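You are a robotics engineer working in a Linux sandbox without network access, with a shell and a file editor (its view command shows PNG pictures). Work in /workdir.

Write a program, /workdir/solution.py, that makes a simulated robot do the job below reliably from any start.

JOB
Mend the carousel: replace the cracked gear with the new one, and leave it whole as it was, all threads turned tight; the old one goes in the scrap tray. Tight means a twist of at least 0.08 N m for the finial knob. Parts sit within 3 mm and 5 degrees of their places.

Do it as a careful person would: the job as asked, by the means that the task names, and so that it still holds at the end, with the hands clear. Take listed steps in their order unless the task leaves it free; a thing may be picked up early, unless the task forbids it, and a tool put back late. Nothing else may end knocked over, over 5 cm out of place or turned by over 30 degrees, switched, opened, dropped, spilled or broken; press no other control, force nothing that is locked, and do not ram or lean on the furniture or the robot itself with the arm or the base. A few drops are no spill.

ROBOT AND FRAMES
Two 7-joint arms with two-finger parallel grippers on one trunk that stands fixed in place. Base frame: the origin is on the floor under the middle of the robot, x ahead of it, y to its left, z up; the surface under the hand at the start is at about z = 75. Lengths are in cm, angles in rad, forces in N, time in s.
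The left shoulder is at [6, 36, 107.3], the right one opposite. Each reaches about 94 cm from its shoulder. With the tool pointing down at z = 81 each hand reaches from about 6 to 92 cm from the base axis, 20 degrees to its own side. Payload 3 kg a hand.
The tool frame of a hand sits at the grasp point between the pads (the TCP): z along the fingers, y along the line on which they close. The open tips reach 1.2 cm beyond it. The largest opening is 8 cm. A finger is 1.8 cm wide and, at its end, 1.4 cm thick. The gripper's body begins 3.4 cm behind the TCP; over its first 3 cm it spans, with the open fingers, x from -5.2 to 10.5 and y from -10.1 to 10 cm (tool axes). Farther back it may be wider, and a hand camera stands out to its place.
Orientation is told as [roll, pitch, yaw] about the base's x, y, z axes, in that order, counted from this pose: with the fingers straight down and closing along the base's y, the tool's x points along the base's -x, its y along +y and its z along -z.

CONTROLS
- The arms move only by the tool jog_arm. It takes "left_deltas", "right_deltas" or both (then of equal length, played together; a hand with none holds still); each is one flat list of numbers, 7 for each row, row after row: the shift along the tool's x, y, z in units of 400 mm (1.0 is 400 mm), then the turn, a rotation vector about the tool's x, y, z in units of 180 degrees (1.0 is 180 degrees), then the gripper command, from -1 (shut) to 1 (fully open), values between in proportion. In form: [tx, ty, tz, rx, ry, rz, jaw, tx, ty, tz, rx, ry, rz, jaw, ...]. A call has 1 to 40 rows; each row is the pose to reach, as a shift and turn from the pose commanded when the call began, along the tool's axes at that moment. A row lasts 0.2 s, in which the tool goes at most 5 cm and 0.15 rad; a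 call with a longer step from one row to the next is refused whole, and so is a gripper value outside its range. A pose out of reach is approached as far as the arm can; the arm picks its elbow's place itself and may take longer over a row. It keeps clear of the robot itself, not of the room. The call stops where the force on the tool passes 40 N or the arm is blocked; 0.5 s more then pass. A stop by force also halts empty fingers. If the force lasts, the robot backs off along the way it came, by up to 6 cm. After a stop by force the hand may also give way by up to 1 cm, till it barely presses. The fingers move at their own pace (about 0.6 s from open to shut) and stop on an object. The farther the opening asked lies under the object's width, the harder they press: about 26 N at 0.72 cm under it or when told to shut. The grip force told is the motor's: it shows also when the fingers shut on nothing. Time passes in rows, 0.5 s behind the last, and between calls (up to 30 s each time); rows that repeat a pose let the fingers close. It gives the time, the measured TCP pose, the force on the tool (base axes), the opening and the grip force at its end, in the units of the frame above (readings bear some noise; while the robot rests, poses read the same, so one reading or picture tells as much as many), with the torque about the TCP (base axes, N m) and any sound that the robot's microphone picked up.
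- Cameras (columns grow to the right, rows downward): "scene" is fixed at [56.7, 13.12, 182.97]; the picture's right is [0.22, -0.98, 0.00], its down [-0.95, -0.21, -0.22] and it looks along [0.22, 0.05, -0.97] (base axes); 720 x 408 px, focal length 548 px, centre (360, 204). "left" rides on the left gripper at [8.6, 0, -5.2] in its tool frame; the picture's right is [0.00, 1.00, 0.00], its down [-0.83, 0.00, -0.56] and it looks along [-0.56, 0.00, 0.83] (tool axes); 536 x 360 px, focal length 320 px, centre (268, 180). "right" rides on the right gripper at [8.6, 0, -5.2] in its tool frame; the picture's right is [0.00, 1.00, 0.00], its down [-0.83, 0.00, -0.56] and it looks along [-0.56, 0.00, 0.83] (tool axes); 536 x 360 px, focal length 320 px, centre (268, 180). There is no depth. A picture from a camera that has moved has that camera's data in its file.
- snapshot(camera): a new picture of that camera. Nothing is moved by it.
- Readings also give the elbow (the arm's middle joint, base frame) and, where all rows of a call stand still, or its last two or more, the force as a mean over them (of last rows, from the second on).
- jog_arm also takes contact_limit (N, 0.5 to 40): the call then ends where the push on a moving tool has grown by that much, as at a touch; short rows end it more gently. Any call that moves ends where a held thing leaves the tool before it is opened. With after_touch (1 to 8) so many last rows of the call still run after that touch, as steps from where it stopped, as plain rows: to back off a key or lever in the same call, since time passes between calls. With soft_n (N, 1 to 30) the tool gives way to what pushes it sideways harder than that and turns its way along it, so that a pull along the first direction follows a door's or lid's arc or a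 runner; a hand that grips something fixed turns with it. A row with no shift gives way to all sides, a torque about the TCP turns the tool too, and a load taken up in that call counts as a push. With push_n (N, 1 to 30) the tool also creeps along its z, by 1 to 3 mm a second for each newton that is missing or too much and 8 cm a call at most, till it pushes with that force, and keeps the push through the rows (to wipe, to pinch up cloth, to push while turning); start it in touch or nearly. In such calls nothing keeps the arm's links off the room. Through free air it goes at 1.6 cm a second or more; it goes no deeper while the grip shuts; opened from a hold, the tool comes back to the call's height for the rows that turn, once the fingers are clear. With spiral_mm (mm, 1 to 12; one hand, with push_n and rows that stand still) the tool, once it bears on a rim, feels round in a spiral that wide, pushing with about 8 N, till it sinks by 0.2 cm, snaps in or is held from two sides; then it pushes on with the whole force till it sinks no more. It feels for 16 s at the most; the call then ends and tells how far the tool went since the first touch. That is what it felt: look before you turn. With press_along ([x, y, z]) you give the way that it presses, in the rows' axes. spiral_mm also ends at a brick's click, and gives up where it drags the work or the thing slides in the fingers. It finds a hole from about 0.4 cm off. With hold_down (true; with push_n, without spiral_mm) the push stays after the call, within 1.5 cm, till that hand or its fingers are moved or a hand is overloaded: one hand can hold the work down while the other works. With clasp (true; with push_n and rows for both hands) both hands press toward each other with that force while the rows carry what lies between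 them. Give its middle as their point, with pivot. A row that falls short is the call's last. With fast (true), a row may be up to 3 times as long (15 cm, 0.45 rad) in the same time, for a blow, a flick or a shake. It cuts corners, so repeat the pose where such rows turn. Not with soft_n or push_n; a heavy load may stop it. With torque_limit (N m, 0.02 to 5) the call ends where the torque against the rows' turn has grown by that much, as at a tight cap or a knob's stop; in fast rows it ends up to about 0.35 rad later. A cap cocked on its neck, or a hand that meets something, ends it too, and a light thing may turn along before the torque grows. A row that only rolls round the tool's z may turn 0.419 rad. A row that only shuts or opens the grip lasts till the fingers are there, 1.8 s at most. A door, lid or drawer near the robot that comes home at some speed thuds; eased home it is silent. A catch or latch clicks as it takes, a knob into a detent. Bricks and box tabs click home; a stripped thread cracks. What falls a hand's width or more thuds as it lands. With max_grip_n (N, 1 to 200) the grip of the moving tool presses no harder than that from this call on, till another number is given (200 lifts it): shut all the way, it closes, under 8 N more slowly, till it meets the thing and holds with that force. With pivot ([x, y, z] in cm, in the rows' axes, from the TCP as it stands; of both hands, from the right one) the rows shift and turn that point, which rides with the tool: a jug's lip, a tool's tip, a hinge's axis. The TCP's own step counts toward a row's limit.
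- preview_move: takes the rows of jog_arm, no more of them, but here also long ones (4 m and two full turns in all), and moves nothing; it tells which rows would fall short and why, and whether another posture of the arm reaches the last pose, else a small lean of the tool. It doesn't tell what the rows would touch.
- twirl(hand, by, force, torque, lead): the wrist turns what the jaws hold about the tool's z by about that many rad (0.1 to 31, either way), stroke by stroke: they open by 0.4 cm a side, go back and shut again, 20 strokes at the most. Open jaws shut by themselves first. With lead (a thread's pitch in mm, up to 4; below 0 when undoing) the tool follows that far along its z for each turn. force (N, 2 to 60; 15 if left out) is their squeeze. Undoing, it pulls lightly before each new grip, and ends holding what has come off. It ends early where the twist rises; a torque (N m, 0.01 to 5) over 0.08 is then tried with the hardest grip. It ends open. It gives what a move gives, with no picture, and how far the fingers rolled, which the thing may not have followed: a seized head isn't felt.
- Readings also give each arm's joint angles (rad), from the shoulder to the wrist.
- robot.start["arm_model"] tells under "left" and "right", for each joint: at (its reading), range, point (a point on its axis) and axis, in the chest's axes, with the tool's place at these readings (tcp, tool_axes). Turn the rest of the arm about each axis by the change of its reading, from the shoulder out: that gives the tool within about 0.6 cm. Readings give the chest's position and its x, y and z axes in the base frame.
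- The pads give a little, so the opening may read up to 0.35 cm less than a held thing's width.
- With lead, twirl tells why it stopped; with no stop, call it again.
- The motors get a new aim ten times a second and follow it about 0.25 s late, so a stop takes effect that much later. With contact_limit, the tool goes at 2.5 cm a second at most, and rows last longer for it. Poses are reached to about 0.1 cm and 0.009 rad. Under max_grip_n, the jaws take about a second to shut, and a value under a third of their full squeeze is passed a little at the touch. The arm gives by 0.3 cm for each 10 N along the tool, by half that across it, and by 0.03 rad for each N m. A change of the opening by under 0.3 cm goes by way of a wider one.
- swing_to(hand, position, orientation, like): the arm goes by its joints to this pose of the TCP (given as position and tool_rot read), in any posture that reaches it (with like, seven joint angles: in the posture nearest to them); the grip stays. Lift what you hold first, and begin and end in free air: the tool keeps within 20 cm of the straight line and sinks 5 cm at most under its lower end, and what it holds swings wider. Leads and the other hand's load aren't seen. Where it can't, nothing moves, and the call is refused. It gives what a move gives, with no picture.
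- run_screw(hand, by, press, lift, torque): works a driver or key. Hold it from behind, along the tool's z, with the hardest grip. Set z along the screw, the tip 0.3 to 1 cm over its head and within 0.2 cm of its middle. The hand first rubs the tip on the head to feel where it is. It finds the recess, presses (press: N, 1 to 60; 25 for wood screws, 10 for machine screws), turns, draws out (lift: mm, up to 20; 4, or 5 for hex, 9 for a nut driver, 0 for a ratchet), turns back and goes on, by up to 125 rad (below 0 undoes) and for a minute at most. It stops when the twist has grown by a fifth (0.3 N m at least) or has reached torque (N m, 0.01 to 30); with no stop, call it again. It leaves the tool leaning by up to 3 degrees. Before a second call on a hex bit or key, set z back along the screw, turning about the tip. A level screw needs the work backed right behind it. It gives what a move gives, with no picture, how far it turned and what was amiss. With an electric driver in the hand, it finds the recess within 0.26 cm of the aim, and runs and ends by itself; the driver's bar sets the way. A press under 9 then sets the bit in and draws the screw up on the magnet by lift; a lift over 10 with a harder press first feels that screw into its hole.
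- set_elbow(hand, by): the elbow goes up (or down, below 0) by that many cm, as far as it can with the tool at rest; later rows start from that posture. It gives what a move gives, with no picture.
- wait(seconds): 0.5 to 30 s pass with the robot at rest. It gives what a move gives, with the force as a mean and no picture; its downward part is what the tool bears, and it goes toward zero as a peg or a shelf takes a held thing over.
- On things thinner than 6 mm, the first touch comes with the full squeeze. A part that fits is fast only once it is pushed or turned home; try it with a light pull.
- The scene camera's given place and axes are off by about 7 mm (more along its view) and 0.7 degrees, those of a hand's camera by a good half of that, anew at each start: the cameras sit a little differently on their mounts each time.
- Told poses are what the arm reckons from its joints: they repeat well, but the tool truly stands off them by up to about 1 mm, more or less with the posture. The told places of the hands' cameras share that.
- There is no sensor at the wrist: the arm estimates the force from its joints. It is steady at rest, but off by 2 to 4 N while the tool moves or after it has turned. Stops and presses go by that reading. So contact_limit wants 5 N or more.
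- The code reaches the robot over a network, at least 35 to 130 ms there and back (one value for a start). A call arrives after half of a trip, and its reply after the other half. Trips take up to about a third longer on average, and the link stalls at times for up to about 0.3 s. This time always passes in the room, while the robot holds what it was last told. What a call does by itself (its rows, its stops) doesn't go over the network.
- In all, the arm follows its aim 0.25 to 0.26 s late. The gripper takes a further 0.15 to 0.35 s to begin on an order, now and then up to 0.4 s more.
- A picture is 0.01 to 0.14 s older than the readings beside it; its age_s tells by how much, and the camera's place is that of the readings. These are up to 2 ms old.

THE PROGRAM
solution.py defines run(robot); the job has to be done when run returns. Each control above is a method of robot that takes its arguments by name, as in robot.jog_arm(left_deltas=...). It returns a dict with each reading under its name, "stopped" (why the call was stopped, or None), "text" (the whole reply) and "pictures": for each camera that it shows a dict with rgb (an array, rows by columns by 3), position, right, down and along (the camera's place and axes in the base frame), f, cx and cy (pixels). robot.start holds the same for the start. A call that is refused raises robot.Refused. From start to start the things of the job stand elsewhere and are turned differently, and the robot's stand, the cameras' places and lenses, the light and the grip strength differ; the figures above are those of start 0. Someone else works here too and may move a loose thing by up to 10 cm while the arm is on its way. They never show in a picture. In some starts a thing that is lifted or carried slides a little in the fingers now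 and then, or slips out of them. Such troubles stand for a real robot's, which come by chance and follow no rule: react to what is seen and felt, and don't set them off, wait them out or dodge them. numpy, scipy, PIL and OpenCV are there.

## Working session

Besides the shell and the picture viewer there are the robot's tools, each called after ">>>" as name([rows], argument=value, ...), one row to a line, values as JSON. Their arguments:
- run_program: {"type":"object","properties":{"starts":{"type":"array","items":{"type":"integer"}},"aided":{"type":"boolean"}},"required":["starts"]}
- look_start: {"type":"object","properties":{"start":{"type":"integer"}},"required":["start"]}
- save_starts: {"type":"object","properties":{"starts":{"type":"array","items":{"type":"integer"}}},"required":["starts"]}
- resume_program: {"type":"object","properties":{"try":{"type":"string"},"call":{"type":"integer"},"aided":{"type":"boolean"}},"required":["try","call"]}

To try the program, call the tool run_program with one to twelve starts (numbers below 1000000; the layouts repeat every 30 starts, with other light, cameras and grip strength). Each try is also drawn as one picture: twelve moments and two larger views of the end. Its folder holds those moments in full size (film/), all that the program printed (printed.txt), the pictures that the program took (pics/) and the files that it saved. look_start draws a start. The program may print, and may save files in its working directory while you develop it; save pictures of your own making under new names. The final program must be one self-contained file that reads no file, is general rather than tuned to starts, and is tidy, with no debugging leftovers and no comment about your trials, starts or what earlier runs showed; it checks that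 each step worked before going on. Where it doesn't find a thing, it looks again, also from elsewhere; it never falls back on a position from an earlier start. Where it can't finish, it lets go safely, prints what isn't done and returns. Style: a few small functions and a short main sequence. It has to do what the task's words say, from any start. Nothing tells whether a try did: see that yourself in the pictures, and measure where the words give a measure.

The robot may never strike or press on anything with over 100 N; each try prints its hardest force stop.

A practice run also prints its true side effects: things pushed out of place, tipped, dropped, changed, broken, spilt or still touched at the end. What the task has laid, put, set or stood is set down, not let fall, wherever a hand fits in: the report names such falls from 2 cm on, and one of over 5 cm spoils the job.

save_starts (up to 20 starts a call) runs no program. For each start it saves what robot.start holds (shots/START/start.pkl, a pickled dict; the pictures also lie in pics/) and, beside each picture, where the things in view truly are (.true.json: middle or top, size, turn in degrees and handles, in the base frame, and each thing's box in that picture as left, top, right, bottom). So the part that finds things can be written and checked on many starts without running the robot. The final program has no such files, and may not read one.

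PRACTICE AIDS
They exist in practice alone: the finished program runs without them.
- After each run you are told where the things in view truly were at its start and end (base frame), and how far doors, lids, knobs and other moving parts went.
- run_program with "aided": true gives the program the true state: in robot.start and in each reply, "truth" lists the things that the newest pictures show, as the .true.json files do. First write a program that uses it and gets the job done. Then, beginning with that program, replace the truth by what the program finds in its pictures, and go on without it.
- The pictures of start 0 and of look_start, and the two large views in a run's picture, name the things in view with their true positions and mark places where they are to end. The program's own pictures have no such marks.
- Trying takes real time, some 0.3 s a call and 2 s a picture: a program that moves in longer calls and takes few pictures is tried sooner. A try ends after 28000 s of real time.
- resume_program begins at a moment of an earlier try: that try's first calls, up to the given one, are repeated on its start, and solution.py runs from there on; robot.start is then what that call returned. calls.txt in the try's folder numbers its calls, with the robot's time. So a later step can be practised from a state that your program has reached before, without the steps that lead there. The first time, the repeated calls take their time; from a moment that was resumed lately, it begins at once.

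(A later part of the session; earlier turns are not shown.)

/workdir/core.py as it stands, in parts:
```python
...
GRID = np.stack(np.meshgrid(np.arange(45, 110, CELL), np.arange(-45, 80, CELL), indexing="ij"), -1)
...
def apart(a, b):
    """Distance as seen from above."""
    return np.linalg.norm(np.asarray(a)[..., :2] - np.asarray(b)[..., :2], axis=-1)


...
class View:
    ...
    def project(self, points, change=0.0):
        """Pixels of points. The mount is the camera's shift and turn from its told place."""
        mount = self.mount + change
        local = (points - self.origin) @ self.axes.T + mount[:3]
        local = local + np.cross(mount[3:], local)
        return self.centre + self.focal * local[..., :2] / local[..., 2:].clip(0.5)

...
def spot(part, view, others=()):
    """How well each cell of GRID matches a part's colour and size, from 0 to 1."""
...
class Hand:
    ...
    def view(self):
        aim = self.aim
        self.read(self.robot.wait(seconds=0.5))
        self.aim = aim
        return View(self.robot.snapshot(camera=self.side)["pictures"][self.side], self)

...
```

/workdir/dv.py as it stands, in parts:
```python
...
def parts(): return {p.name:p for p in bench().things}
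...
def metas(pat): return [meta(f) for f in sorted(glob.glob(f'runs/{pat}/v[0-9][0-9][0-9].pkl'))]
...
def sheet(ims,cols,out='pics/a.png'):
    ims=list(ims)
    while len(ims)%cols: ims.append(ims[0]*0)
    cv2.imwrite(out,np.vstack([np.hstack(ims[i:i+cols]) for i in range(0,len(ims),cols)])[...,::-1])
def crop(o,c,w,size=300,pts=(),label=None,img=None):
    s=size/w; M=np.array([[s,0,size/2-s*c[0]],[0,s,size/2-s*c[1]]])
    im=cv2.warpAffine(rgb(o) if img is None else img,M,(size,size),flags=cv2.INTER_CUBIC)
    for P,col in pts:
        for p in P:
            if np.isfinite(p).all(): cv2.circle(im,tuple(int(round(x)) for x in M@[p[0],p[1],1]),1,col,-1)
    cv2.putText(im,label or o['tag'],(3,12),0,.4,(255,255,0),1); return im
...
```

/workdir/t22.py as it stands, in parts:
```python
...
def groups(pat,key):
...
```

```bash
cd /workdir && sed -n 680,1000p core.py; cat dev.py; cat dev_exp.py; cat xs.sh sm.sh
```

```text
        """The hold in which a part can be taken where it lies, and the one that brings it to the target."""
        far = target is self.tray and not self.attitude(self.left, part.lean, part, target.position, [0.8])
        holds = [(hand, lean) for hand in ([self.right, self.left] if far else [self.left, self.right])
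                 for lean in ([part.lean] if part in self.stack else [part.lean, 0.0, FLAT])]
        for hold in holds:
            if self.attitude(*hold, part, part.position):
                return hold, holds[0]
        raise Trouble(f"no hand reaches the {part.name}")

    def use(self, hand):
        """Let the other hand go out of the way. A new hand's camera is checked against the base."""
        if hand is not self.hand:
            self.hand.rest()
            self.hand = hand
            hand.unfold()
            if not hand.mount.any():
                views = [hand.look(self.base.position, height) for height in (104, LOOK_Z)]
                hand.mount += fit(self.base, views, (0, 0, 0), mount=(0.3, 0.005))[1]

    # ---- handling

    def grasp(self, part, lean, landmark):
        """Grasp a part that has just been located, after a last look from close by."""
        hand, expected = self.hand, part.position
        attitude = self.attitude(hand, lean, part, expected)
        point = part.grasp_point(expected, attitude)
        hand.opening = part.width + 1.5
        hand.travel(np.r_[point[:2], LOOK_Z], attitude)
        hand.move(point + 3.3 * UP, step=2.5)
        if not self.measure(landmark, hand.view()) or apart(part.position, expected) > 0.3:
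            raise Mishap(f"the {part.name} has moved")
        self.close_on(part, part.grasp_point(part.position, attitude), part.width)
        self.offset = hand.frame.inv().apply(part.position - hand.position) * [1, 0, 1]

    def close_on(self, part, point, width):
        hand = self.hand
        hand.move(point, step=0.4, contact_limit=8)
        self.load, self.taken = part, hand.wanted
        hand.jaws(0)
        if abs(hand.gap - width) > 0.25 or hand.position[2] > point[2] + 0.3:
            self.load = None
            hand.jaws(width + 1.5)
            raise Mishap(f"the {part.name} is badly held")

    def stand_up(self, part):
        """Take a part that lies askew, turn it as far upright as the table allows and park it."""
        hand, options = self.hand, []
        by_rim = part.axis[2] < 0.4 and part is not self.finial
        hold, width = (0.3, 2 * part.outline[0, 0] - 0.2) if by_rim else (part.hold, part.width)
        point = part.position + hold * part.axis
        point[2] = max(point[2], self.table + FINGERTIP + 0.1)
        for heading in hand.outward(point) + hand.sign * np.radians(np.arange(-30, 300, 10)):
            along, across, up = Rotation.from_rotvec(-heading * UP).apply(part.axis)
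            for lean in np.linspace(BACKWARD, FLAT, 6):
                attitude, upright = (lean, heading), lean + np.arctan2(along, up)
                room = min(1, hand.slack(point, attitude), self.clearance(hand, point, attitude, part))
                if abs(across) < 0.2 and room > 0:
                    end = np.clip(upright, BACKWARD, FLAT)
                    options.append((abs(upright - end) + abs(across) - 0.3 * room - 0.1 * end, attitude, upright, end))
        if not options:
            raise Trouble(f"the hand does not reach the fallen {part.name}")
        _, attitude, upright, end = min(options)
        hand.opening = width + 1.5
        hand.travel(np.r_[point[:2], LOOK_Z], attitude)
        self.close_on(part, point, width)
        depth = max(FINGERTIP, hold * np.cos(upright - end) + part.radius * abs(np.sin(upright - end))) - 0.2
        self.taken, self.offset = (end, attitude[1]), tool_frame(end, 0).inv().apply(-depth * UP)
        hand.level(CARRY_Z + 2, step=1.5)
        hand.move(hand.aim[0], self.taken)
        self.park((hand, part.lean))

    def carry(self, place):
        """Bring the load over a place; returns where the TCP must go to put it there."""
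        hand, part = self.hand, self.load
        attitude = self.attitude(hand, self.taken[0], part, place)
        if attitude is None:
            raise Trouble(f"the place for the {part.name} cannot be reached")
        if part in self.stack:
            if part is self.finial:
                self.unscrew()
            self.stack.remove(part)
        hand.level(CARRY_Z, step=1.5)
        goal = place - tool_frame(*attitude).apply(self.offset)
        hand.travel(np.r_[goal[:2], CARRY_Z], attitude, step=3)
        return goal

    def release(self, place):
        part, self.load = self.load, None
        self.hand.jaws(self.hand.gap + 1.2)
        part.position = place
        part.turned += self.hand.attitude[1] - self.taken[1]

    def set_down(self, place):
        """Let go of the load at a place, provided that it is felt to stand there."""
        if -0.3 < self.hand.touch(self.carry(place)) < 1.0:
            self.release(place)

    def park(self, *holds):
        """Set the load down on the bare table, where it can also be taken in any hold that is named."""
        while self.load:
            place = self.free_place(self.load, [(self.hand, self.taken[0]), *holds])
            self.set_down(place)
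            if self.load:
                self.to_edge[apart(GRID, place) < self.load.radius + 3] = 0

    def put_on(self):
        """Lower the load over its axle or pin, let go and press it home."""
        hand, part = self.hand, self.load
        goal = self.carry(self.seat(part))
        entry = goal + (part.entry - part.seat) * UP
        hand.move(entry + 1.6 * UP, step=0.45, contact_limit=8)
        hand.settle(entry + 1.0 * UP)
        if hand.press(entry - 0.7 * UP) and hand.position[2] > entry[2] - 0.35:
            down = hand.frame.inv().apply(-UP).tolist()
            hand.jog([np.zeros(6)] * 4, push_n=4, spiral_mm=3, press_along=down)
        goal[:2] = hand.aim[0][:2]
        if not -0.3 < hand.touch(goal) < part.entry - part.seat - 0.5:
            raise Mishap(f"the {part.name} does not go on")
        self.release(self.seat(part))
        self.stack.append(part)
        self.stripes = np.nan
        self.press_home(part, goal)

    def press_home(self, part, goal):
        """Press on a part's hub with the fingertips, and check its height."""
        hand = self.hand
        lift = part.solids[-1][1] + FINGERTIP - part.hold
        hand.level(hand.position[2] + lift + 0.5)
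        hand.jaws(part.width - 0.8)
        if abs(hand.touch(goal + lift * UP)) > 0.25:
            raise Mishap(f"the {part.name} does not go home")

    def lose(self, part, place):
        """Note that a part lies somewhere near a place, any way up."""
        self.stack = [other for other in self.stack if other is not part]
        self.load, part.fallen, part.position = None, True, np.r_[place[:2], self.table]

    def let_go(self):
        """Park the load, unless it was lost."""
        if self.hand.opening == 0:
            self.park()
        elif self.load:
            self.hand.jaws(self.load.width + 1.5)
            self.lose(self.load, self.hand.position)

    def recover(self, part):
        """Find a fallen part, and stand it up if need be."""
        if not self.examine(part):
            self.locate(part)
        if part.fallen:
            self.stand_up(part)

    def take(self, part, target):
        """Find a target and a part, and take the part; tells whether it can go to the target as it is held."""
        landmark = self.canopy if part is self.finial and part in self.stack else part
        if target:
            self.locate(self.top if target is self.base else target)
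        self.locate(landmark)
        (hand, lean), needed = self.holds_for(part, target)
        if hand is self.hand:
            self.grasp(part, lean, landmark)
            if (hand, lean) == needed:
                return True
            self.park(needed)
            hand = needed[0]
        self.use(hand)
        return False

    def handle(self, part, action, target=None):
        """Take a part and do an action with it; begin anew after a mishap."""
        mishaps = 0
        for _ in range(TRIES):
            try:
                self.let_go()
                if part.fallen:
                    self.recover(part)
                elif self.take(part, target):
                    return action()
            except Mishap as mishap:
                print(f"Trying again: {mishap}.")
                mishaps += 1
                if mishaps > 1 and not self.load:
                    self.lose(part, part.position)
        raise Trouble(f"the {part.name} could not be handled")

    # ---- the finial

    def stroke(self, angle, force=12):
        """Turn the finial clockwise, bearing on it so that the carousel stays put."""
        hand, finial, advance = self.hand, self.finial, PITCH * angle / (2 * np.pi)
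        hand.jaws(0, force)
        hand.roll(0, 0.3)
        hand.roll(angle, advance)
        hand.jaws(finial.width + 1.1)
        finial.position = finial.position - advance * UP
        hand.roll(-angle, hand.aim[0][2] - finial.position[2] - finial.hold)

    def unscrew(self):
        """Turn the finial off its thread, and keep hold of it."""
        self.hand.jaws(self.finial.width + 1.1)
        self.hand.face(-0.3)
        self.stroke(-0.5, force=200)
        for _ in range(7):
            self.stroke(-STROKE)
        if "come off" not in self.hand.twirl(-20):
            raise Mishap("the finial does not come off")
        self.offset = self.finial.hold * UP

    def screw(self):
        """Set the finial on the axle and run it down its thread."""
        hand, finial = self.hand, self.finial
        self.carry(self.seat(finial))
        hand.face(STROKE - 0.3)
        hand.level(LOOK_Z)
        if not self.measure(self.canopy, hand.view()):
            raise Mishap("the carousel has moved")
        tip = self.base.position + AXLE_TOP * UP
        entry = tip - hand.frame.apply(self.offset)
        hand.settle(entry + UP)
        if not -0.3 < hand.touch(entry) < 1.0:
            raise Mishap("the finial does not meet the axle")
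        finial.position = tip
        for _ in range(6):
            self.stroke(STROKE)
        if not any("rose" in hand.twirl(8, torque=0.05) for _ in range(3)):
            raise Mishap("the finial does not run down its thread")
        self.release(self.seat(finial))
        self.stack.append(finial)

    def tighten(self):
        """Nip the finial until the carousel, though pressed on the table, turns along, or the twist is felt."""
        hand = self.hand
        hand.face(0.8)
        self.measure(self.canopy, hand.view())
        start = self.base.turned
        for _ in range(5):
            self.stroke(0.25, force=200)
            if self.measure(self.canopy, hand.view()) and start - self.base.turned > 0.05:
                return
        if "rose" not in hand.twirl(1, torque=0.1):
            raise Trouble("the finial does not get tight")

    # ---- the steps

    def move_carousel(self, place, turn=0.0):
        """Lift the whole carousel just off the table by its hub, and set it down close by."""
        def lift_over():
            hand = self.hand
            goal = hand.position + place - self.base.position
            hand.level(goal[2] + 1, step=0.2)
            hand.move(goal + UP, (FLAT, self.taken[1] + turn), step=0.1)
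            hand.touch(goal)
            self.release(self.canopy.position)
            self.shift(self.base, place)

        self.handle(self.canopy, lift_over)

    def take_apart(self):
        short = 2 - self.left.slack(self.finial.position, (0, 0))
        if short > 0:
            self.move_carousel(self.base.position - short * ahead(self.left.outward(self.base.position)))
        for part in self.finial, self.canopy, self.platform, self.lid, self.drive:
            self.handle(part, self.park)

    def scrap(self):
        self.set_down(self.tray.position + TRAY_FLOOR * UP)
        if self.load:
            raise Mishap("the floor of the tray is not felt")
        self.locate(self.tray)
        self.locate(self.old_gear)
        if apart(self.old_gear.position, self.tray.position) > 4:
            raise Mishap("the cracked gear is not in the tray")

    def remove_gear(self):
        self.locate(self.base)
        self.old_gear.position = self.seat(self.old_gear)
        self.handle(self.old_gear, self.scrap, self.tray)
        self.use(self.left)

    def rebuild(self):
        for part in self.new_gear, self.drive, self.lid, self.platform, self.canopy:
            self.handle(part, self.put_on, self.base)
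        self.handle(self.finial, self.screw, self.base)

    def put_back(self):
        """Stand the carousel as it was found."""
        if apart(self.home, self.base.position) > 0.2 or abs(self.base.turned) > 0.05:
            self.move_carousel(self.home, -self.base.turned)
        self.locate(self.canopy)


def run(robot):
    bench = Bench(robot)
    steps = {"finding the things": bench.survey,
             "taking the carousel apart": bench.take_apart,
             "scrapping the cracked gear": bench.remove_gear,
             "rebuilding the carousel with the new gear": bench.rebuild,
             "tightening the finial": bench.tighten,
             "standing the carousel as it was": bench.put_back}
    try:
        for name in list(steps):
            steps[name]()
            del steps[name]
        print("The carousel is mended.")
    except (Trouble, robot.Refused) as trouble:
        print(f"Stopped because {trouble}. Not done: {', '.join(steps)}.")
    for step in bench.let_go, bench.hand.rest:
        with suppress(Trouble, robot.Refused):
            step()


# ================= development wrapper =================
import pickle as _pk, sys as _sys, time as _time, traceback as _tb
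np.set_printoptions(suppress=True, precision=2, linewidth=200)
_NAMES={'axle':'carousel base','base':'carousel base','cracked gear':'cracked gear','new gear':'new gear','green gear':'green gear','lid':'base lid','platform':'car platform','canopy':'striped canopy','finial':'finial knob','tray':'scrap tray'}
class _Dev:
    truth={}; n=0; t=0; bench=None; seen={}
def _who():
    f=_sys._getframe(2); out=[]; part=None
    while f and f.f_code.co_name not in ('run',):
        if f.f_code.co_name not in ('jog','<listcomp>','<genexpr>','call'): out.append(f.f_code.co_name)
        if part is None and isinstance(f.f_locals.get('part'),Part): part=f.f_locals['part']
        f=f.f_back
    return '<'.join(out[:4]),part or (_Dev.bench and _Dev.bench.finial)
def _true(part):
    for k,t in _Dev.truth.items():
        if k==_NAMES[part.name] or (part.name=='green gear' and 'gear' in k and k not in ('new gear','cracked gear')): return t
def _ts(part):
    t=part and _true(part)
    return f"{part.name} true {t['centre'][:2]} foot {t['foot_top_z'][0]} y{t['yaw']:.0f} t{t['tilt']}" if t else ''
class _Robot:
    def __init__(s,r): s.r=r; s.start=r.start; s.Refused=r.Refused
    def __getattr__(s,name):
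        def call(**kw):
            who,part=_who(); _Dev.n+=1
            try: o=getattr(s.r,name)(**kw)
            except s.r.Refused as e: print(f'#{_Dev.n} REFUSED',who,e); raise
            if name=='snapshot':
                _Dev.truth={t['name']:t for t in o.get('truth',[]) if 'centre' in t}
                b=_Dev.bench; h=b.hand; pic=dict(o['pictures'][kw['camera']]); del pic['rgb']
                _pk.dump(dict(pic=pic,truth=_Dev.truth,who=who,part=part and part.name,side=kw['camera'],mount=h.mount.copy(),table=b.table,pos=h.position,quat=h.frame.as_quat(),gap=h.gap,
                    things={p.name:(None if p.position is None else p.position.copy(),p.yaw) for p in b.things},stack=[p.name for p in b.stack]),open(f'v{_Dev.n:03d}.pkl','wb'))
                print(f'#{_Dev.n} snap {who} {_ts(part)} | {_ts(b.base)}')
            elif 'time' in o and name!='wait':
                side=kw.get('hand') or ('left' if 'left_deltas' in kw else 'right')
                extra=[x[:200] for x in o['text'].split('\n') if not x.startswith(('left_','right_','left joints','right joints','chest','time','stops so','stopped'))]
                print(f"#{_Dev.n} t{o['time']} {side[0]} {who} p{np.array(o[side+'_position'])} F{np.array(o[side+'_ft_force'])} gap {o[side+'_finger_gap']} g{o[side+'_grasp_force']} q{np.array(o[side+'_joint angles']).round(1)}",'STOP '+o['stopped'].split(';')[0][:150] if o['stopped'] else '',extra or '')
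            return o
        return call
_fit=fit
def fit(part,views,*a,**k):
    r=_fit(part,views,*a,**k); t=_true(part)
    if _sys._getframe(1).f_code.co_name=='posture': return r
    print('   fit',part.name,r[0][:3],'d',r[0][:3]-part.position,'ang',np.degrees(r[0][3:6]).round(1),'share %.2f'%r[2],*(['err',r[0][:2]-t['centre'][:2]] if t else []),*(['mount',r[1][:3],np.degrees(r[1][3:])] if r[1].any() else []))
    return r
_init=Bench.__init__
def _init2(s,*a): _init(s,*a); _Dev.bench=s
Bench.__init__=_init2
_run=run
def run(robot):
    try: _run(_Robot(robot))
    except Exception: print(_tb.format_exc())
    print(' '*2500)
_touch=Hand.touch
def _touch2(s,p):
    r=_touch(s,p); print('   TOUCH',_sys._getframe(1).f_code.co_name,round(r,2)); return r
Hand.touch=_touch2
_sight=Bench.sightings
def _sight2(s,part,view,near,known):
    r=_sight(s,part,view,near,known); print('   sight',part.name,r[:4].tolist(),'max %.2f'%s.likeness(part,view,known).max()); return r
Bench.sightings=_sight2
_posture=posture
def posture(part,views):
    r=_posture(part,views); t=_true(part)
    print('POSTURE',part.name,'share %.2f'%r[0],r[1],'tilt %.0f way %.0f'%(np.degrees(np.arccos(r[2][2])),np.degrees(np.arctan2(r[2][1],r[2][0]))),'true',t and (t['centre'],t['tilt']))
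    return r
# ---- experiment: tumble parts, then let the program recover
import builtins as _bi
_post2=posture
def posture(part,views):
    t=_true(part)
    if part.name!='finial' or not t: return _post2(part,views)
    def pick(*a,**k):
        if 'key' in k: a=([r for r in a[0] if abs(np.degrees(np.arccos(r[2][2]))-t['tilt'])<30] or a[0],)
        return _bi.max(*a,**k)
    globals()['max']=pick
    try: return _post2(part,views)
    finally: del globals()['max']
def _lost(b,part):
    h=b.hand; h.jaws(h.gap+1.5); h.level(99); h.move(h.aim[0],(0,h.wanted[1])); b.lose(part,h.position)
def _fix(b,part):
    for _ in range(6):
        try:
            b.let_go()
            if not part.fallen: print('EXP fixed',part.name,_true(part)); return
            b.recover(part)
        except Mishap as e: print('EXP mishap',e)
        except Trouble as e: print('EXP trouble',e); return
    print('EXP gave up',part.name)
def _flip(b,part,rng):
    h=b.hand; b.locate(part)
    if not b.attitude(h,BACKWARD,part,part.position): print('EXP no flip',part.name); return
    b.grasp(part,BACKWARD,part); e=b.to_edge; b.to_edge=e-3
    try: place=b.free_place(replace(part,solids=[(3.5,1)]),[(h,FLAT)])
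    except Trouble: place=part.position
    b.to_edge=e; h.level(CARRY_Z); hd=h.outward(place)+np.radians(rng.uniform(60,100))
    h.move(np.r_[place[:2],CARRY_Z+3],(np.radians(88),hd)); h.level(rng.uniform(94,97),contact_limit=8)
    _lost(b,part); _fix(b,part)
def _onto(b,part,o,d,z,rng):
    h=b.hand; a=np.arctan2(*(np.r_[76,25]-o.position[:2])[::-1])+rng.uniform(-.7,.7) if o is not b.base else rng.uniform(1,2.2)
    place=o.position+d*ahead(a); b.carry(b.free_place(part,[(h,b.taken[0])]))
    h.move(np.r_[place[:2],CARRY_Z],(b.taken[0],h.outward(place)+.8)); h.level(b.table+z+part.hold,contact_limit=8)
    _lost(b,part); _fix(b,part)
def _run(robot):
    b=Bench(robot); rng=np.random.default_rng(int(abs(robot.start['left_position'][0])*100)+1); b.survey()
    short=2-b.left.slack(b.finial.position,(0,0))
    if short>0: b.move_carousel(b.base.position-short*ahead(b.left.outward(b.base.position)))
    def go(f,*a):
        try: f(*a)
        except Trouble as e: print('EXP trouble',e); b.hand.jaws(6); b.load=None
    f=b.finial; b.handle(f,b.park)
    def tip():
        b.locate(f); f.axis=ahead(b.hand.outward(f.position)+1); f.position=f.position+1.2*UP-f.hold*f.axis; f.fallen=True; b.stand_up(f)
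        if not b.examine(f): b.locate(f)
        if f.fallen and abs(f.axis[2])<.5 and rng.random()<.7:
            f.position=f.position+2.1*f.axis; f.axis=-f.axis; b.stand_up(f)
        _fix(b,f)
    go(tip)
    k=rng.integers(3); print('EXP kind',k)
    go(b.handle,b.canopy,(lambda:_onto(b,b.canopy,b.tray,7,5,rng)) if k==0 else b.park)
    go(b.handle,b.platform,(lambda:_onto(b,b.platform,b.base,8.5,5,rng)) if k==1 else b.park)
    go(b.handle,b.lid,(lambda:_onto(b,b.lid,b.base,8,8,rng)) if k==2 else b.park)
    go(b.handle,b.drive,(lambda:_onto(b,b.drive,b.lid,3.7,8,rng)) if k==0 else b.park)
    go(_flip,b,b.drive if k==1 else b.new_gear,rng)
for d in runs/$1; do echo "== $d"; grep -E '^(EXP|POSTURE|Trying|Stopped|The car|[A-Za-z.]*(Error|Trouble|Refused))' $d/printed.txt | sed -E "s/POSTURE ([a-z]{3})[a-z ]* share ([0-9.]+) \[[^]]*\] tilt ([0-9]+) way -?[0-9]+ true (\(\[[^]]*\], )?([0-9]+|None)\)?/\1 \2 \3|\5/; s/\{.*'tilt': ([0-9]+).*/t\1/; s/EXP //; s/Trying again: the/!/; s/mishap the/!/" | cut -c1-110 | uniq -c | sed -E 's/^ *1 //; s/^ *//' | tr '\n' ';' | cut -c1-${W:-900}; echo; done
for d in runs/$1_*; do echo "== $d $(grep -E '^(Trying|Stopped|The car|Trace)' $d/printed.txt | cut -c1-100 | tr '\n' ' ') $(grep -o 'heard: [a-z]*' $d/printed.txt | tr '\n' ' ') spirals $(grep -cE '^#[0-9]+ t[0-9.]+ l put_on' $d/printed.txt) nips $(( $(grep -c 'snap view<tighten' $d/printed.txt) - 1 )) oor $(grep -c 'out of reach' $d/printed.txt)"; grep TOUCH $d/printed.txt | awk '$3>0.14||$3<-0.14{printf "%s%d %s, ", substr($2,1,3),NR,$3}'; grep -o "twirl<screw.*" $d/printed.txt | sed 's/.*g[0-9.]* //; s/the twist at the wrist//; s/to the torque asked for//' | tr '\n' ' '; echo; done
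```

```bash
cd /workdir && bash xs.sh '035_*'; cat lg.sh; cat dv.py; cat t22.py
```

```text
== runs/035_start0
fin 0.25 164|180;fin 0.77 179|180;fin 0.78 178|180;fin 0.22 167|180;! finial cannot be found;fin 0.22 163|180;! finial cannot be found;fin 0.23 166|180;! finial cannot be found;fin 0.22 161|180;! finial cannot be found;fin 0.23 162|180;! finial cannot be found;gave up finial;kind 1;pla 0.92 21|20;pla 1.09 0|0;fixed platform t0;gre 0.22 107|0;gre 1.07 0|0;fixed green gear t0;

== runs/035_start10
fin 0.29 164|180;2 fin 0.82 178|180;Refused: it found no way there; nothing moved;

== runs/035_start11
fin 0.27 160|180;trouble the finial cannot be found;kind 0;can 0.32 0|18;can 0.99 18|18;can 1.10 0|0;fixed canopy t0;gre 0.91 0|0;gre 1.09 0|0;fixed green gear t0;new 0.11 0|125;new 0.92 124|125;Refused: it found no way there; nothing moved;

== runs/035_start12
fin 0.27 166|180;fin 0.79 175|180;fin 0.78 179|180;fin 0.25 156|180;fin 0.80 180|180;fin 0.24 165|180;fin 0.79 177|180;fin 0.27 160|180;fin 0.76 175|180;fin 0.25 166|180;fin 0.80 180|180;fin 0.26 162|180;fin 0.80 167|180;gave up finial;kind 0;can 0.32 0|17;can 0.97 17|17;trouble the arm did not get to its place (out of reach);gre 0.92 1|0;gre 1.10 0|0;fixed green gear t0;new 0.26 100|125;new 0.93 124|125;new 1.10 0|0;fixed new gear t0;

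== runs/035_start16
fin 0.27 164|180;fin 0.81 179|180;fin 0.78 176|180;fin 0.24 159|180;fin 0.80 177|180;fin 0.24 163|180;fin 0.79 179|180;fin 0.25 162|180;fin 0.79 178|180;fin 0.25 166|180;fin 0.82 179|180;fin 0.24 157|180;fin 0.80 176|180;gave up finial;kind 1;pla 0.93 21|19;pla 1.09 0|0;fixed platform t0;gre 0.46 118|119;gre 0.92 118|119;Refused: it found no way there; nothing moved;

== runs/035_start18
fin 0.25 154|180;fin 0.83 179|180;fin 0.84 179|180;fin 0.24 162|180;fin 0.80 177|180;fin 0.24 160|180;fin 0.83 166|180;fin 0.24 166|180;fin 0.80 164|180;fin 0.23 164|180;fin 0.83 180|180;fin 0.23 168|180;fin 0.80 166|180;gave up finial;kind 0;can 0.30 27|17;can 0.99 17|17;can 1.10 0|0;fixed canopy t0;gre 0.92 0|0;trouble the arm did not get to its place (out of reach);Refused: row 1 steps farther than a row can; nothing moved;

== runs/035_start20
fin 0.25 159|180;2 fin 0.85 179|180;fin 0.25 163|180;fin 0.85 179|180;fin 0.26 165|180;fin 0.85 179|180;fin 0.25 159|180;fin 0.84 178|180;fin 0.24 163|180;fin 0.83 178|180;fin 0.24 162|180;fin 0.86 179|180;gave up finial;kind 0;can 0.98 17|17;can 1.07 0|0;fixed canopy t0;gre 0.95 1|0;gre 1.10 0|0;fixed green gear t0;trouble the new gear has moved;

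== runs/035_start21
fin 0.35 28|0;fin 0.95 0|0;fixed finial t0;kind 2;lid 1.00 20|19;lid 1.10 0|0;fixed lid t0;no flip new gear;

== runs/035_start4
fin 0.28 161|180;fin 0.79 177|180;fin 0.80 179|180;fin 0.27 158|180;fin 0.79 177|180;fin 0.25 158|180;! finial cannot be found;fin 0.25 160|180;! finial cannot be found;fin 0.26 167|180;fin 0.81 177|180;fin 0.25 159|180;fin 0.81 176|180;gave up finial;kind 0;can 0.31 0|17;can 0.97 17|17;! fingers are empty;can 0.29 0|0;can 1.10 0|0;fixed canopy t0;gre 0.94 0|0;Refused: it found no way there; nothing moved;

== runs/035_start6
fin 0.27 160|180;fin 0.83 180|180;fin 0.82 178|180;fin 0.24 160|180;fin 0.83 179|180;fin 0.25 162|180;fin 0.81 178|180;fin 0.23 165|180;fin 0.83 179|180;fin 0.24 158|180;fin 0.83 179|180;fin 0.24 166|180;fin 0.83 179|180;gave up finial;kind 1;pla 0.94 22|20;pla 1.09 0|0;fixed platform t0;gre 0.90 118|119;gre 1.10 0|0;fixed green gear t0;

== runs/035_start8
fin 0.26 4|0;fin 0.80 0|0;fixed finial t0;kind 0;can 0.29 11|17;can 0.98 16|17;can 1.09 0|0;fixed canopy t0;gre 0.94 0|0;gre 1.10 0|0;fixed green gear t0;trouble the new gear has moved;

== runs/035_start9
fin 0.19 0|0;fin 0.81 11|0;fin 0.78 11|0;fin 0.79 13|0;fin 0.81 0|0;fixed finial t0;kind 2;lid 1.00 21|20;lid 1.10 0|0;fixed lid t0;no flip new gear;

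# usage: lg.sh dir [pattern]
sed 's/F\[[^]]*\]//; s/ q\[[^]]*\]//; s/view<//; s/^\(#[0-9]* t[0-9.]* .\) move</\1 /' runs/$1/printed.txt | tr -s ' ' | grep -E "${2:-.}" | cut -c1-${W:-200}
"""dev helpers: load logged views"""
import pickle, glob, os, re, sys, numpy as np, cv2, importlib
import core
from core import *
np.set_printoptions(suppress=True, precision=2, linewidth=200)
NAMES={'base':'carousel base','cracked gear':'cracked gear','new gear':'new gear','green gear':'green drive gear','lid':'base lid','platform':'car platform','canopy':'striped canopy','finial':'finial knob','tray':'scrap tray'}
class R:
    start=pickle.load(open('/workdir/shots/0/start.pkl','rb'))
def bench(): return core.Bench(R)
def parts(): return {p.name:p for p in bench().things}
def meta(f):
    o=pickle.load(open(f,'rb')); o['f']=f; o['n']=int(re.search(r'v(\d+)\.pkl',f)[1]); o['dir']=os.path.dirname(f); o['tag']=o['dir'].replace('runs/','').replace('_start','_')+'#%d'%o['n']; return o
def rgb(o):
    k=sorted(glob.glob(o['dir']+'/v[0-9][0-9][0-9].pkl')).index(o['f'])
    fs=sorted((f for f in glob.glob(o['dir']+'/pics/*.png') if '/000_' not in f),key=lambda f:int(os.path.basename(f).split('_')[0]))
    return cv2.imread(fs[k])[...,::-1].copy()
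def metas(pat): return [meta(f) for f in sorted(glob.glob(f'runs/{pat}/v[0-9][0-9][0-9].pkl'))]
def view(o):
    h=bench().left; h.mount=o['mount'].copy(); h.position=o['pos']; h.frame=Rotation.from_quat(o['quat']); h.gap=o['gap']
    return core.View(dict(o['pic'],rgb=rgb(o)),h)
def true(o,name):
    t=o['truth'].get(NAMES[name]); return None if t is None else np.r_[t['centre'][:2],t['foot_top_z'][0]]
def sheet(ims,cols,out='pics/a.png'):
    ims=list(ims)
    while len(ims)%cols: ims.append(ims[0]*0)
    cv2.imwrite(out,np.vstack([np.hstack(ims[i:i+cols]) for i in range(0,len(ims),cols)])[...,::-1])
def crop(o,c,w,size=300,pts=(),label=None,img=None):
    s=size/w; M=np.array([[s,0,size/2-s*c[0]],[0,s,size/2-s*c[1]]])
    im=cv2.warpAffine(rgb(o) if img is None else img,M,(size,size),flags=cv2.INTER_CUBIC)
    for P,col in pts:
        for p in P:
            if np.isfinite(p).all(): cv2.circle(im,tuple(int(round(x)) for x in M@[p[0],p[1],1]),1,col,-1)
    cv2.putText(im,label or o['tag'],(3,12),0,.4,(255,255,0),1); return im
def whole(o,sc=.5,img=None,label=None):
    im=cv2.resize((rgb(o) if img is None else img),None,fx=sc,fy=sc,interpolation=cv2.INTER_AREA); cv2.putText(im,label or o['tag'],(3,12),0,.4,(255,255,0),1); return im
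from dv import *
import time
def groups(pat,key):
    for d in sorted(glob.glob('runs/'+pat)):
        ms=[o for o in metas(d[5:]) if re.search(key,o['who'])]; gs=[]
        for o in ms:
            if gs and o['n']-gs[-1][-1]['n']<6 and len(gs[-1])<4: gs[-1].append(o)
            else: gs.append([o])
        for g in gs:
            o=g[0]; t=next((m['truth'][NAMES[o['part']]] for m in g if NAMES[o['part']] in m['truth']),None)
            if t and t['centre'][2]>70: yield g,o['part'],t
if __name__=='__main__':
  rng=np.random.default_rng(0)
  for ms,name,t in groups(sys.argv[1],'circle<(_drop|examine)'):
    if len(sys.argv)>2 and not re.search(sys.argv[2],name): continue
    vs=[view(o) for o in ms]; p=parts()[name]; c=np.array(t['centre'])+np.r_[rng.normal(0,.15*p.radius,2),0]; t0=time.time()
    p.position=np.r_[c[:2],ms[0]['table']]; p.yaw=stripe_yaw(p,vs[0])
    sh,pos,ax=posture(p,vs); tilt=np.degrees(np.arccos(ax[2])); e=pos+ax*t['size'][2]/2-t['centre']
    print(ms[0]['tag'][4:],name[:7],'t%d'%t['tilt'],'%.2f t%.0f e%.1f'%(sh,tilt,np.linalg.norm(e)),'STAND' if pos[2]==p.position[2] else '','BAD' if abs(tilt-t['tilt'])>10 or np.linalg.norm(e)>.45 else '','%.0fs'%(time.time()-t0),flush=True)
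```

```bash
cd /workdir && cat > t24.py <<'EOF'
from t22 import *
import collections
ims=[]; cnt=collections.Counter()
for pat in ['03[0-5]_*']:
  for ms,name,t in groups(pat,'circle<(_drop|examine)'):
    if name!='finial': continue
    cnt[ms[0]['dir'][5:8],t['tilt']]+=1
    c=np.array(t['centre'])
    if apart(c,ms[0]['pos'])>1.5: continue
    key=(ms[0]['dir'],t['tilt'])
    if cnt[key]: continue
    cnt[key]=1
    if len(ms)==4 and cnt['n',t['tilt']]<6:
        cnt['n',t['tilt']]+=1
        for o in ms: ims.append(crop(o,view(o).project(c),70,150,label=o['tag'][1:]+' %d'%t['tilt']))
print({k:v for k,v in cnt.items() if len(k[0])==3})
sheet(ims,8)
EOF
OMP_NUM_THREADS=1 python t24.py
```

```text
{('034', 0): 12, ('035', 180): 88, ('035', 0): 9}
```

View /workdir/pics/a.png

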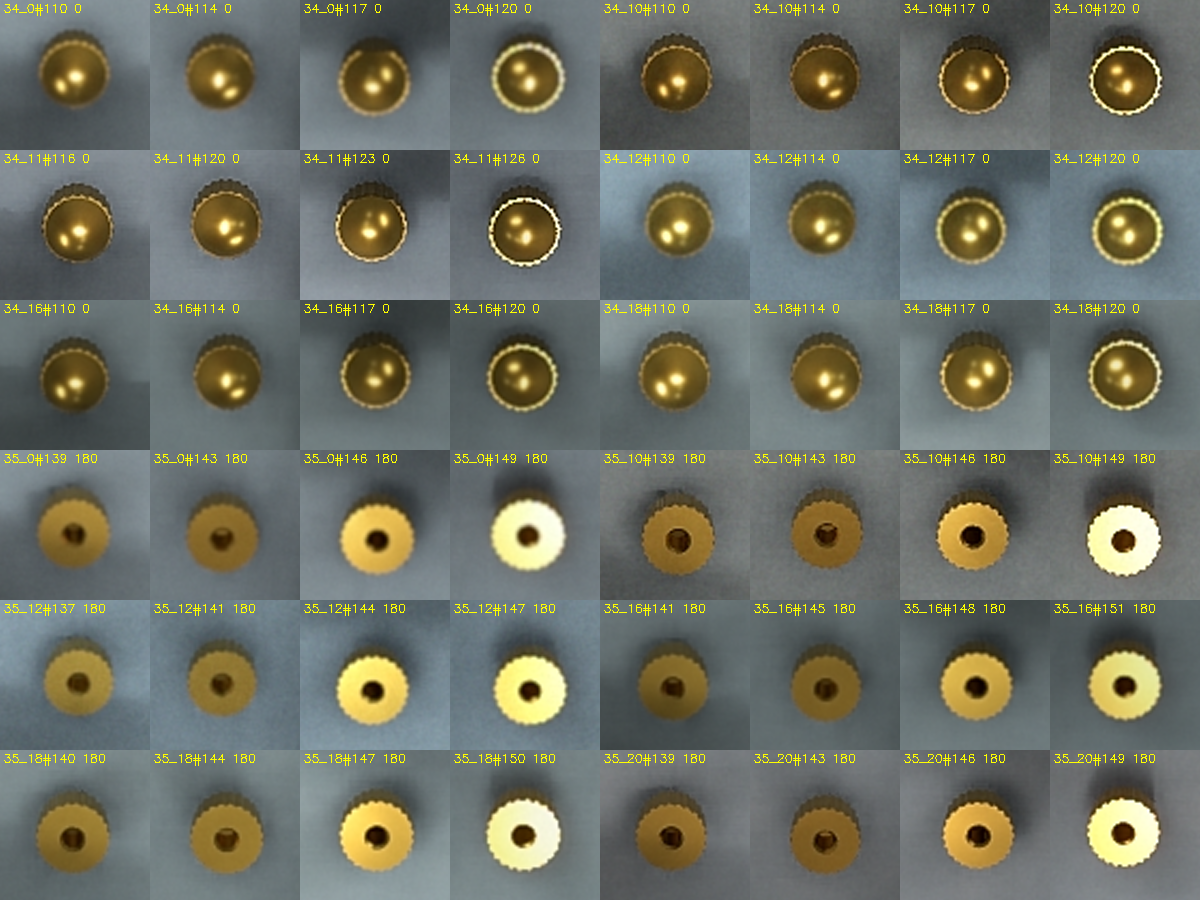

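```bash
cd /workdir && W=170 bash lg.sh 035_start11 'sight finial|snap.*(locate|confirm).*finial' | sed -n 1,16p; cat > t25.py <<'EOF'
from dv import *
ims=[]
for d in ['035_start0','035_start11','035_start4','035_start6','035_start20','035_start12']:
    k=0
    for o in metas(d):
        t=o['truth'].get('finial knob')
        if o['part']=='finial' and t and t['tilt']==180 and 'look' in o['who'] and k<8:
            v=view(o); c=np.array(t['centre']); px=v.project(c)
            if not(0<px[0]<536 and 0<px[1]<360): continue
            p=parts()['finial']; p.position=np.r_[c[:2],o['table']]
            s=spot(p,v)[apart(GRID,c)<2].max(); k+=1
            ims.append(crop(o,px,70,150,label=o['tag'][4:]+' %.2f'%s))
sheet(ims,8)
EOF
OMP_NUM_THREADS=1 python t25.py
```

```text
#111 snap view_from<look<confirm finial true [65.5, 45.0] foot 75.0 y-30 t0 | base true [71.7, 21.8] foot 75.0 y-58 t0
 sight finial [[65.5, 45.0]] max 0.85
#140 snap view_from<look<confirm finial true [64.4, 43.6] foot 75.0 y-32 t180 | base true [71.7, 21.8] foot 75.0 y-58 t0
 sight finial [] max 0.40
#143 snap view_from<look<locate finial true [64.4, 43.6] foot 75.0 y-32 t180 | base true [71.7, 21.8] foot 75.0 y-58 t0
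 sight finial [] max 0.09
#146 snap view_from<look<locate finial true [64.4, 43.6] foot 75.0 y-32 t180 | base true [71.7, 21.8] foot 75.0 y-58 t0
 sight finial [[64.5, 43.5]] max 0.99
#149 snap view_from<look<confirm finial true [64.4, 43.6] foot 75.0 y-32 t180 | base true [71.7, 21.8] foot 75.0 y-58 t0
 sight finial [] max 0.09
#152 snap view_from<look<locate finial true [64.4, 43.6] foot 75.0 y-32 t180 | base true [71.7, 21.8] foot 75.0 y-58 t0
 sight finial [] max 0.01
#155 snap view_from<look<locate finial true [64.4, 43.6] foot 75.0 y-32 t180 | base true [71.7, 21.8] foot 75.0 y-58 t0
 sight finial [] max 0.02
#158 snap view_from<look<locate finial true [64.4, 43.6] foot 75.0 y-32 t180 | base true [71.7, 21.8] foot 75.0 y-58 t0
 sight finial [] max 0.13
```

View /workdir/pics/a.png

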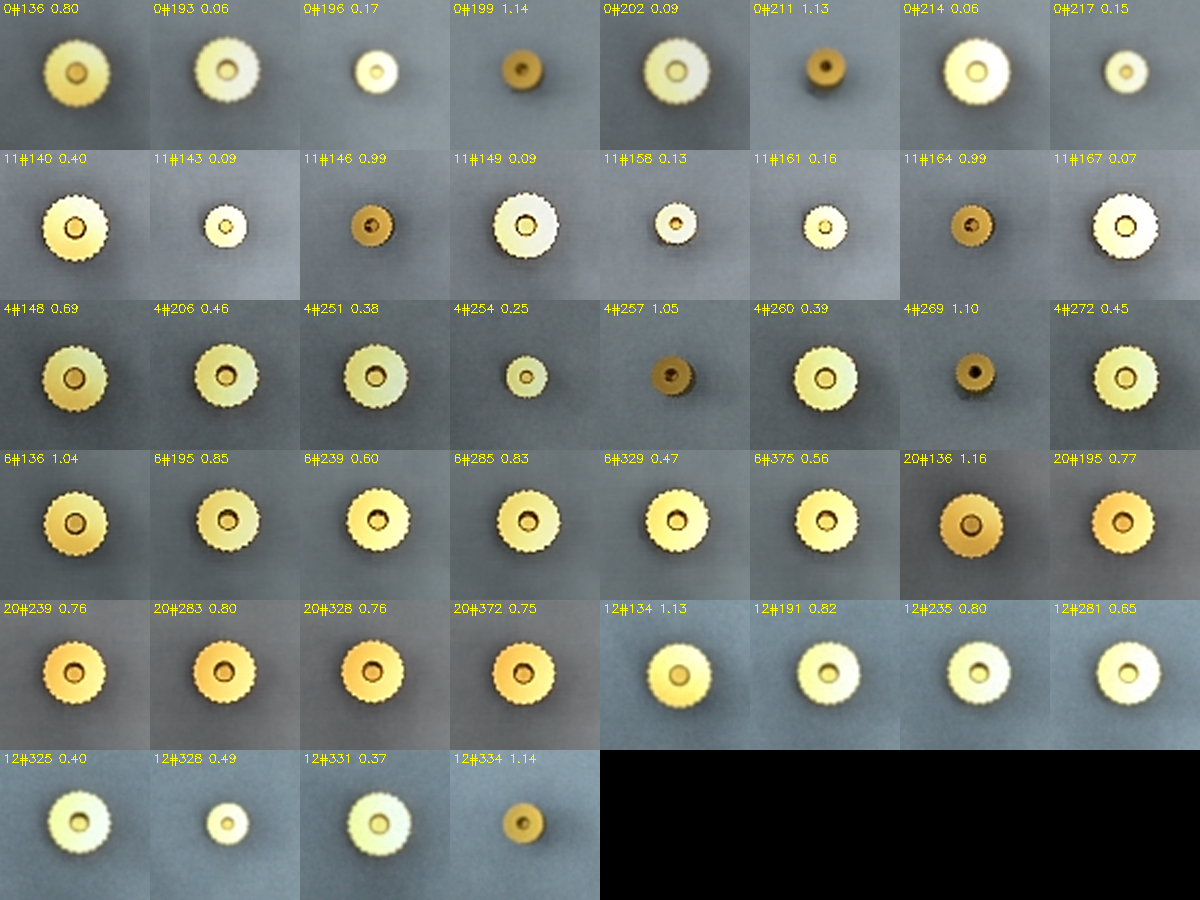

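```bash
cd /workdir && for s in 12 18 4 16 11; do echo == $s; grep -B2 -A2 -m1 'out of reach' runs/035_start$s/printed.txt | sed 's/F\[[^]]*\]//' | tr -s ' ' | cut -c1-290; done
```

```text
== 12
#427 t987.7 l jaws<_lost<_onto<<lambda> p[79. 1.01 84.35] gap 3.83 g0.0 q[ 0.5 1. 0.1 1.3 -1.1 0.6 -1.5] 
#428 t989.3 l move<level<_lost<_onto p[79.02 1.05 98.98] gap 3.83 g0.1 q[ 0.4 0.7 0.1 1.4 -1. 0.8 -1.7] 
#429 t991.6 l move<_lost<_onto<<lambda> p[78.99 1.04 98.97] gap 3.83 g0.1 q[ 0.4 1.2 0.4 0.5 -0.4 1.5 -2.3] ['left hand out of reach, approached as far as the arm can: row 7 (row 7: the arm is stretched; short by 0.1 cm and 0.087 rad)']
#430 t993.8 l move<travel<view_from<circle p[76.63 2.1 93.56] gap 7.96 g0.1 q[ 0.2 1. 0.5 0.9 -0.4 1.3 -3. ] 
#432 snap view<view_from<circle<examine canopy true [79.4, 3.1] foot 74.7 y-88 t17 | base true [80.9, 28.7] foot 75.0 y-67 t0
== 18
#420 t975.3 l jaws<_lost<_onto<<lambda> p[77.37 -4.55 84.34] gap 3.82 g0.0 q[ 0.5 1. 0.1 1.2 -1.1 0.7 -1.5] 
#421 t976.9 l move<level<_lost<_onto p[77.36 -4.53 98.99] gap 3.82 g0.0 q[ 0.4 0.8 0.2 1.3 -1. 0.8 -1.7] 
#422 t978.9 l move<_lost<_onto<<lambda> p[77.25 -4.43 98.98] gap 3.82 g0.0 q[ 0.4 1.2 0.4 0.4 -0.5 1.4 -2.2] ['left hand out of reach, approached as far as the arm can: row 7 (row 7: the arm is stretched; short by 0.1 cm and 0.157 rad)']
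#423 t981.5 l move<travel<view_from<circle p[74.12 -2.71 93.48] gap 8.0 g0.1 q[ 0.2 1. 0.6 0.9 -0.5 1.3 -3. ] 
#425 snap view<view_from<circle<examine canopy true [76.9, -2.2] foot 74.6 y-61 t17 | base true [70.1, 18.0] foot 75.0 y-52 t0
== 4
#629 t1289.6 l move<stand_up<recover<_fix p[74.98 42.07 97.47] gap 1.71 g28.0 q[-0.1 0.7 -0.2 1.3 0.8 1.5 1. ] 
#630 t1290.9 l move<level<carry<set_down p[74.93 42.05 95.43] gap 1.71 g28.3 q[-0.1 0.7 -0.2 1.3 0.8 1.4 0.9] 
#631 t1293.5 l move<travel<carry<set_down p[73.2 37.98 95.47] gap 1.71 g27.7 q[-0.1 1.2 -0. 0.5 0.4 2.1 0.6] ['left hand out of reach, approached as far as the arm can: row 8 (row 8: the arm is stretched; short by 0.3 cm and 0.07 rad)']
#632 t1294.5 l move<level<travel<carry p[73.04 37.94 95.45] gap 1.71 g28.3 q[-0.1 1.2 -0. 0.4 0.4 2.1 0.6] ['left hand out of reach, approached as far as the arm can: row 2 (row 2: the arm is stretched; short by 0.5 cm and 0.122 rad)']
#633 REFUSED unfold<travel<carry<set_down it found no way there; nothing moved
== 16
#566 t1343.6 l move<stand_up<recover<_fix p[78.87 59.72 97.5 ] gap 3.8 g39.1 q[-0.4 1. -0.2 0.9 0.9 1.5 1.2] 
#567 t1345.0 l move<level<carry<set_down p[78.84 59.7 95.51] gap 3.8 g39.0 q[-0.4 1. -0.2 1. 0.9 1.5 1.2] 
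#568 t1346.5 l move<travel<carry<set_down p[78.01 58.53 95.46] gap 3.8 g39.3 q[-0.4 1.3 -0.2 0.4 0.8 1.8 1.1] ['left hand out of reach, approached as far as the arm can: row 4 (row 4: the arm is stretched; short by 0.6 cm and 0.105 rad)']
#569 t1347.5 l move<level<travel<carry p[78.01 58.49 95.51] gap 3.8 g38.7 q[-0.4 1.2 -0.2 0.5 0.8 1.8 1.1] ['left hand out of reach, approached as far as the arm can: row 2 (row 2: the arm is stretched; short by 0.4 cm and 0.122 rad)']
#570 REFUSED unfold<travel<carry<set_down it found no way there; nothing moved
== 11
#358 t700.8 l jaws<close_on<grasp<_flip p[68.14 35.53 77.1 ] gap 1.23 g26.3 q[-0.3 0.9 0.3 1.5 -0.2 1.2 -2.9] 
#359 t702.6 l move<level<_flip<go p[68.13 35.46 95.53] gap 1.23 g26.2 q[-0.3 0.6 0.4 1.4 -0.2 1.5 -2.9] 
#360 t706.9 l move<_flip<go<_run p[ 69.71 -14.11 98.1 ] gap 1.23 g25.7 q[ 0.9 1.3 -0. 0.5 -1.3 1.6 -1.3] ['left hand out of reach, approached as far as the arm can: row 17 (row 17: the arm is stretched; short by 2.2 cm and 0.087 rad)']
#361 t708.0 l move<level<_flip<go p[ 69.67 -14.07 97.84] gap 1.23 g25.0 q[ 0.9 1.4 -0.1 0.4 -1.3 1.6 -1.3] ['left hand out of reach, approached as far as the arm can: row 2 (row 2: the arm is stretched; short by 0.5 cm and 0.07 rad)']
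#362 t709.4 l jaws<_lost<_flip<go p[ 69.73 -14.05 97.94] gap 2.74 g0.0 q[ 0.9 1.4 -0.1 0.4 -1.3 1.6 -1.3] ['heard: thud']
```

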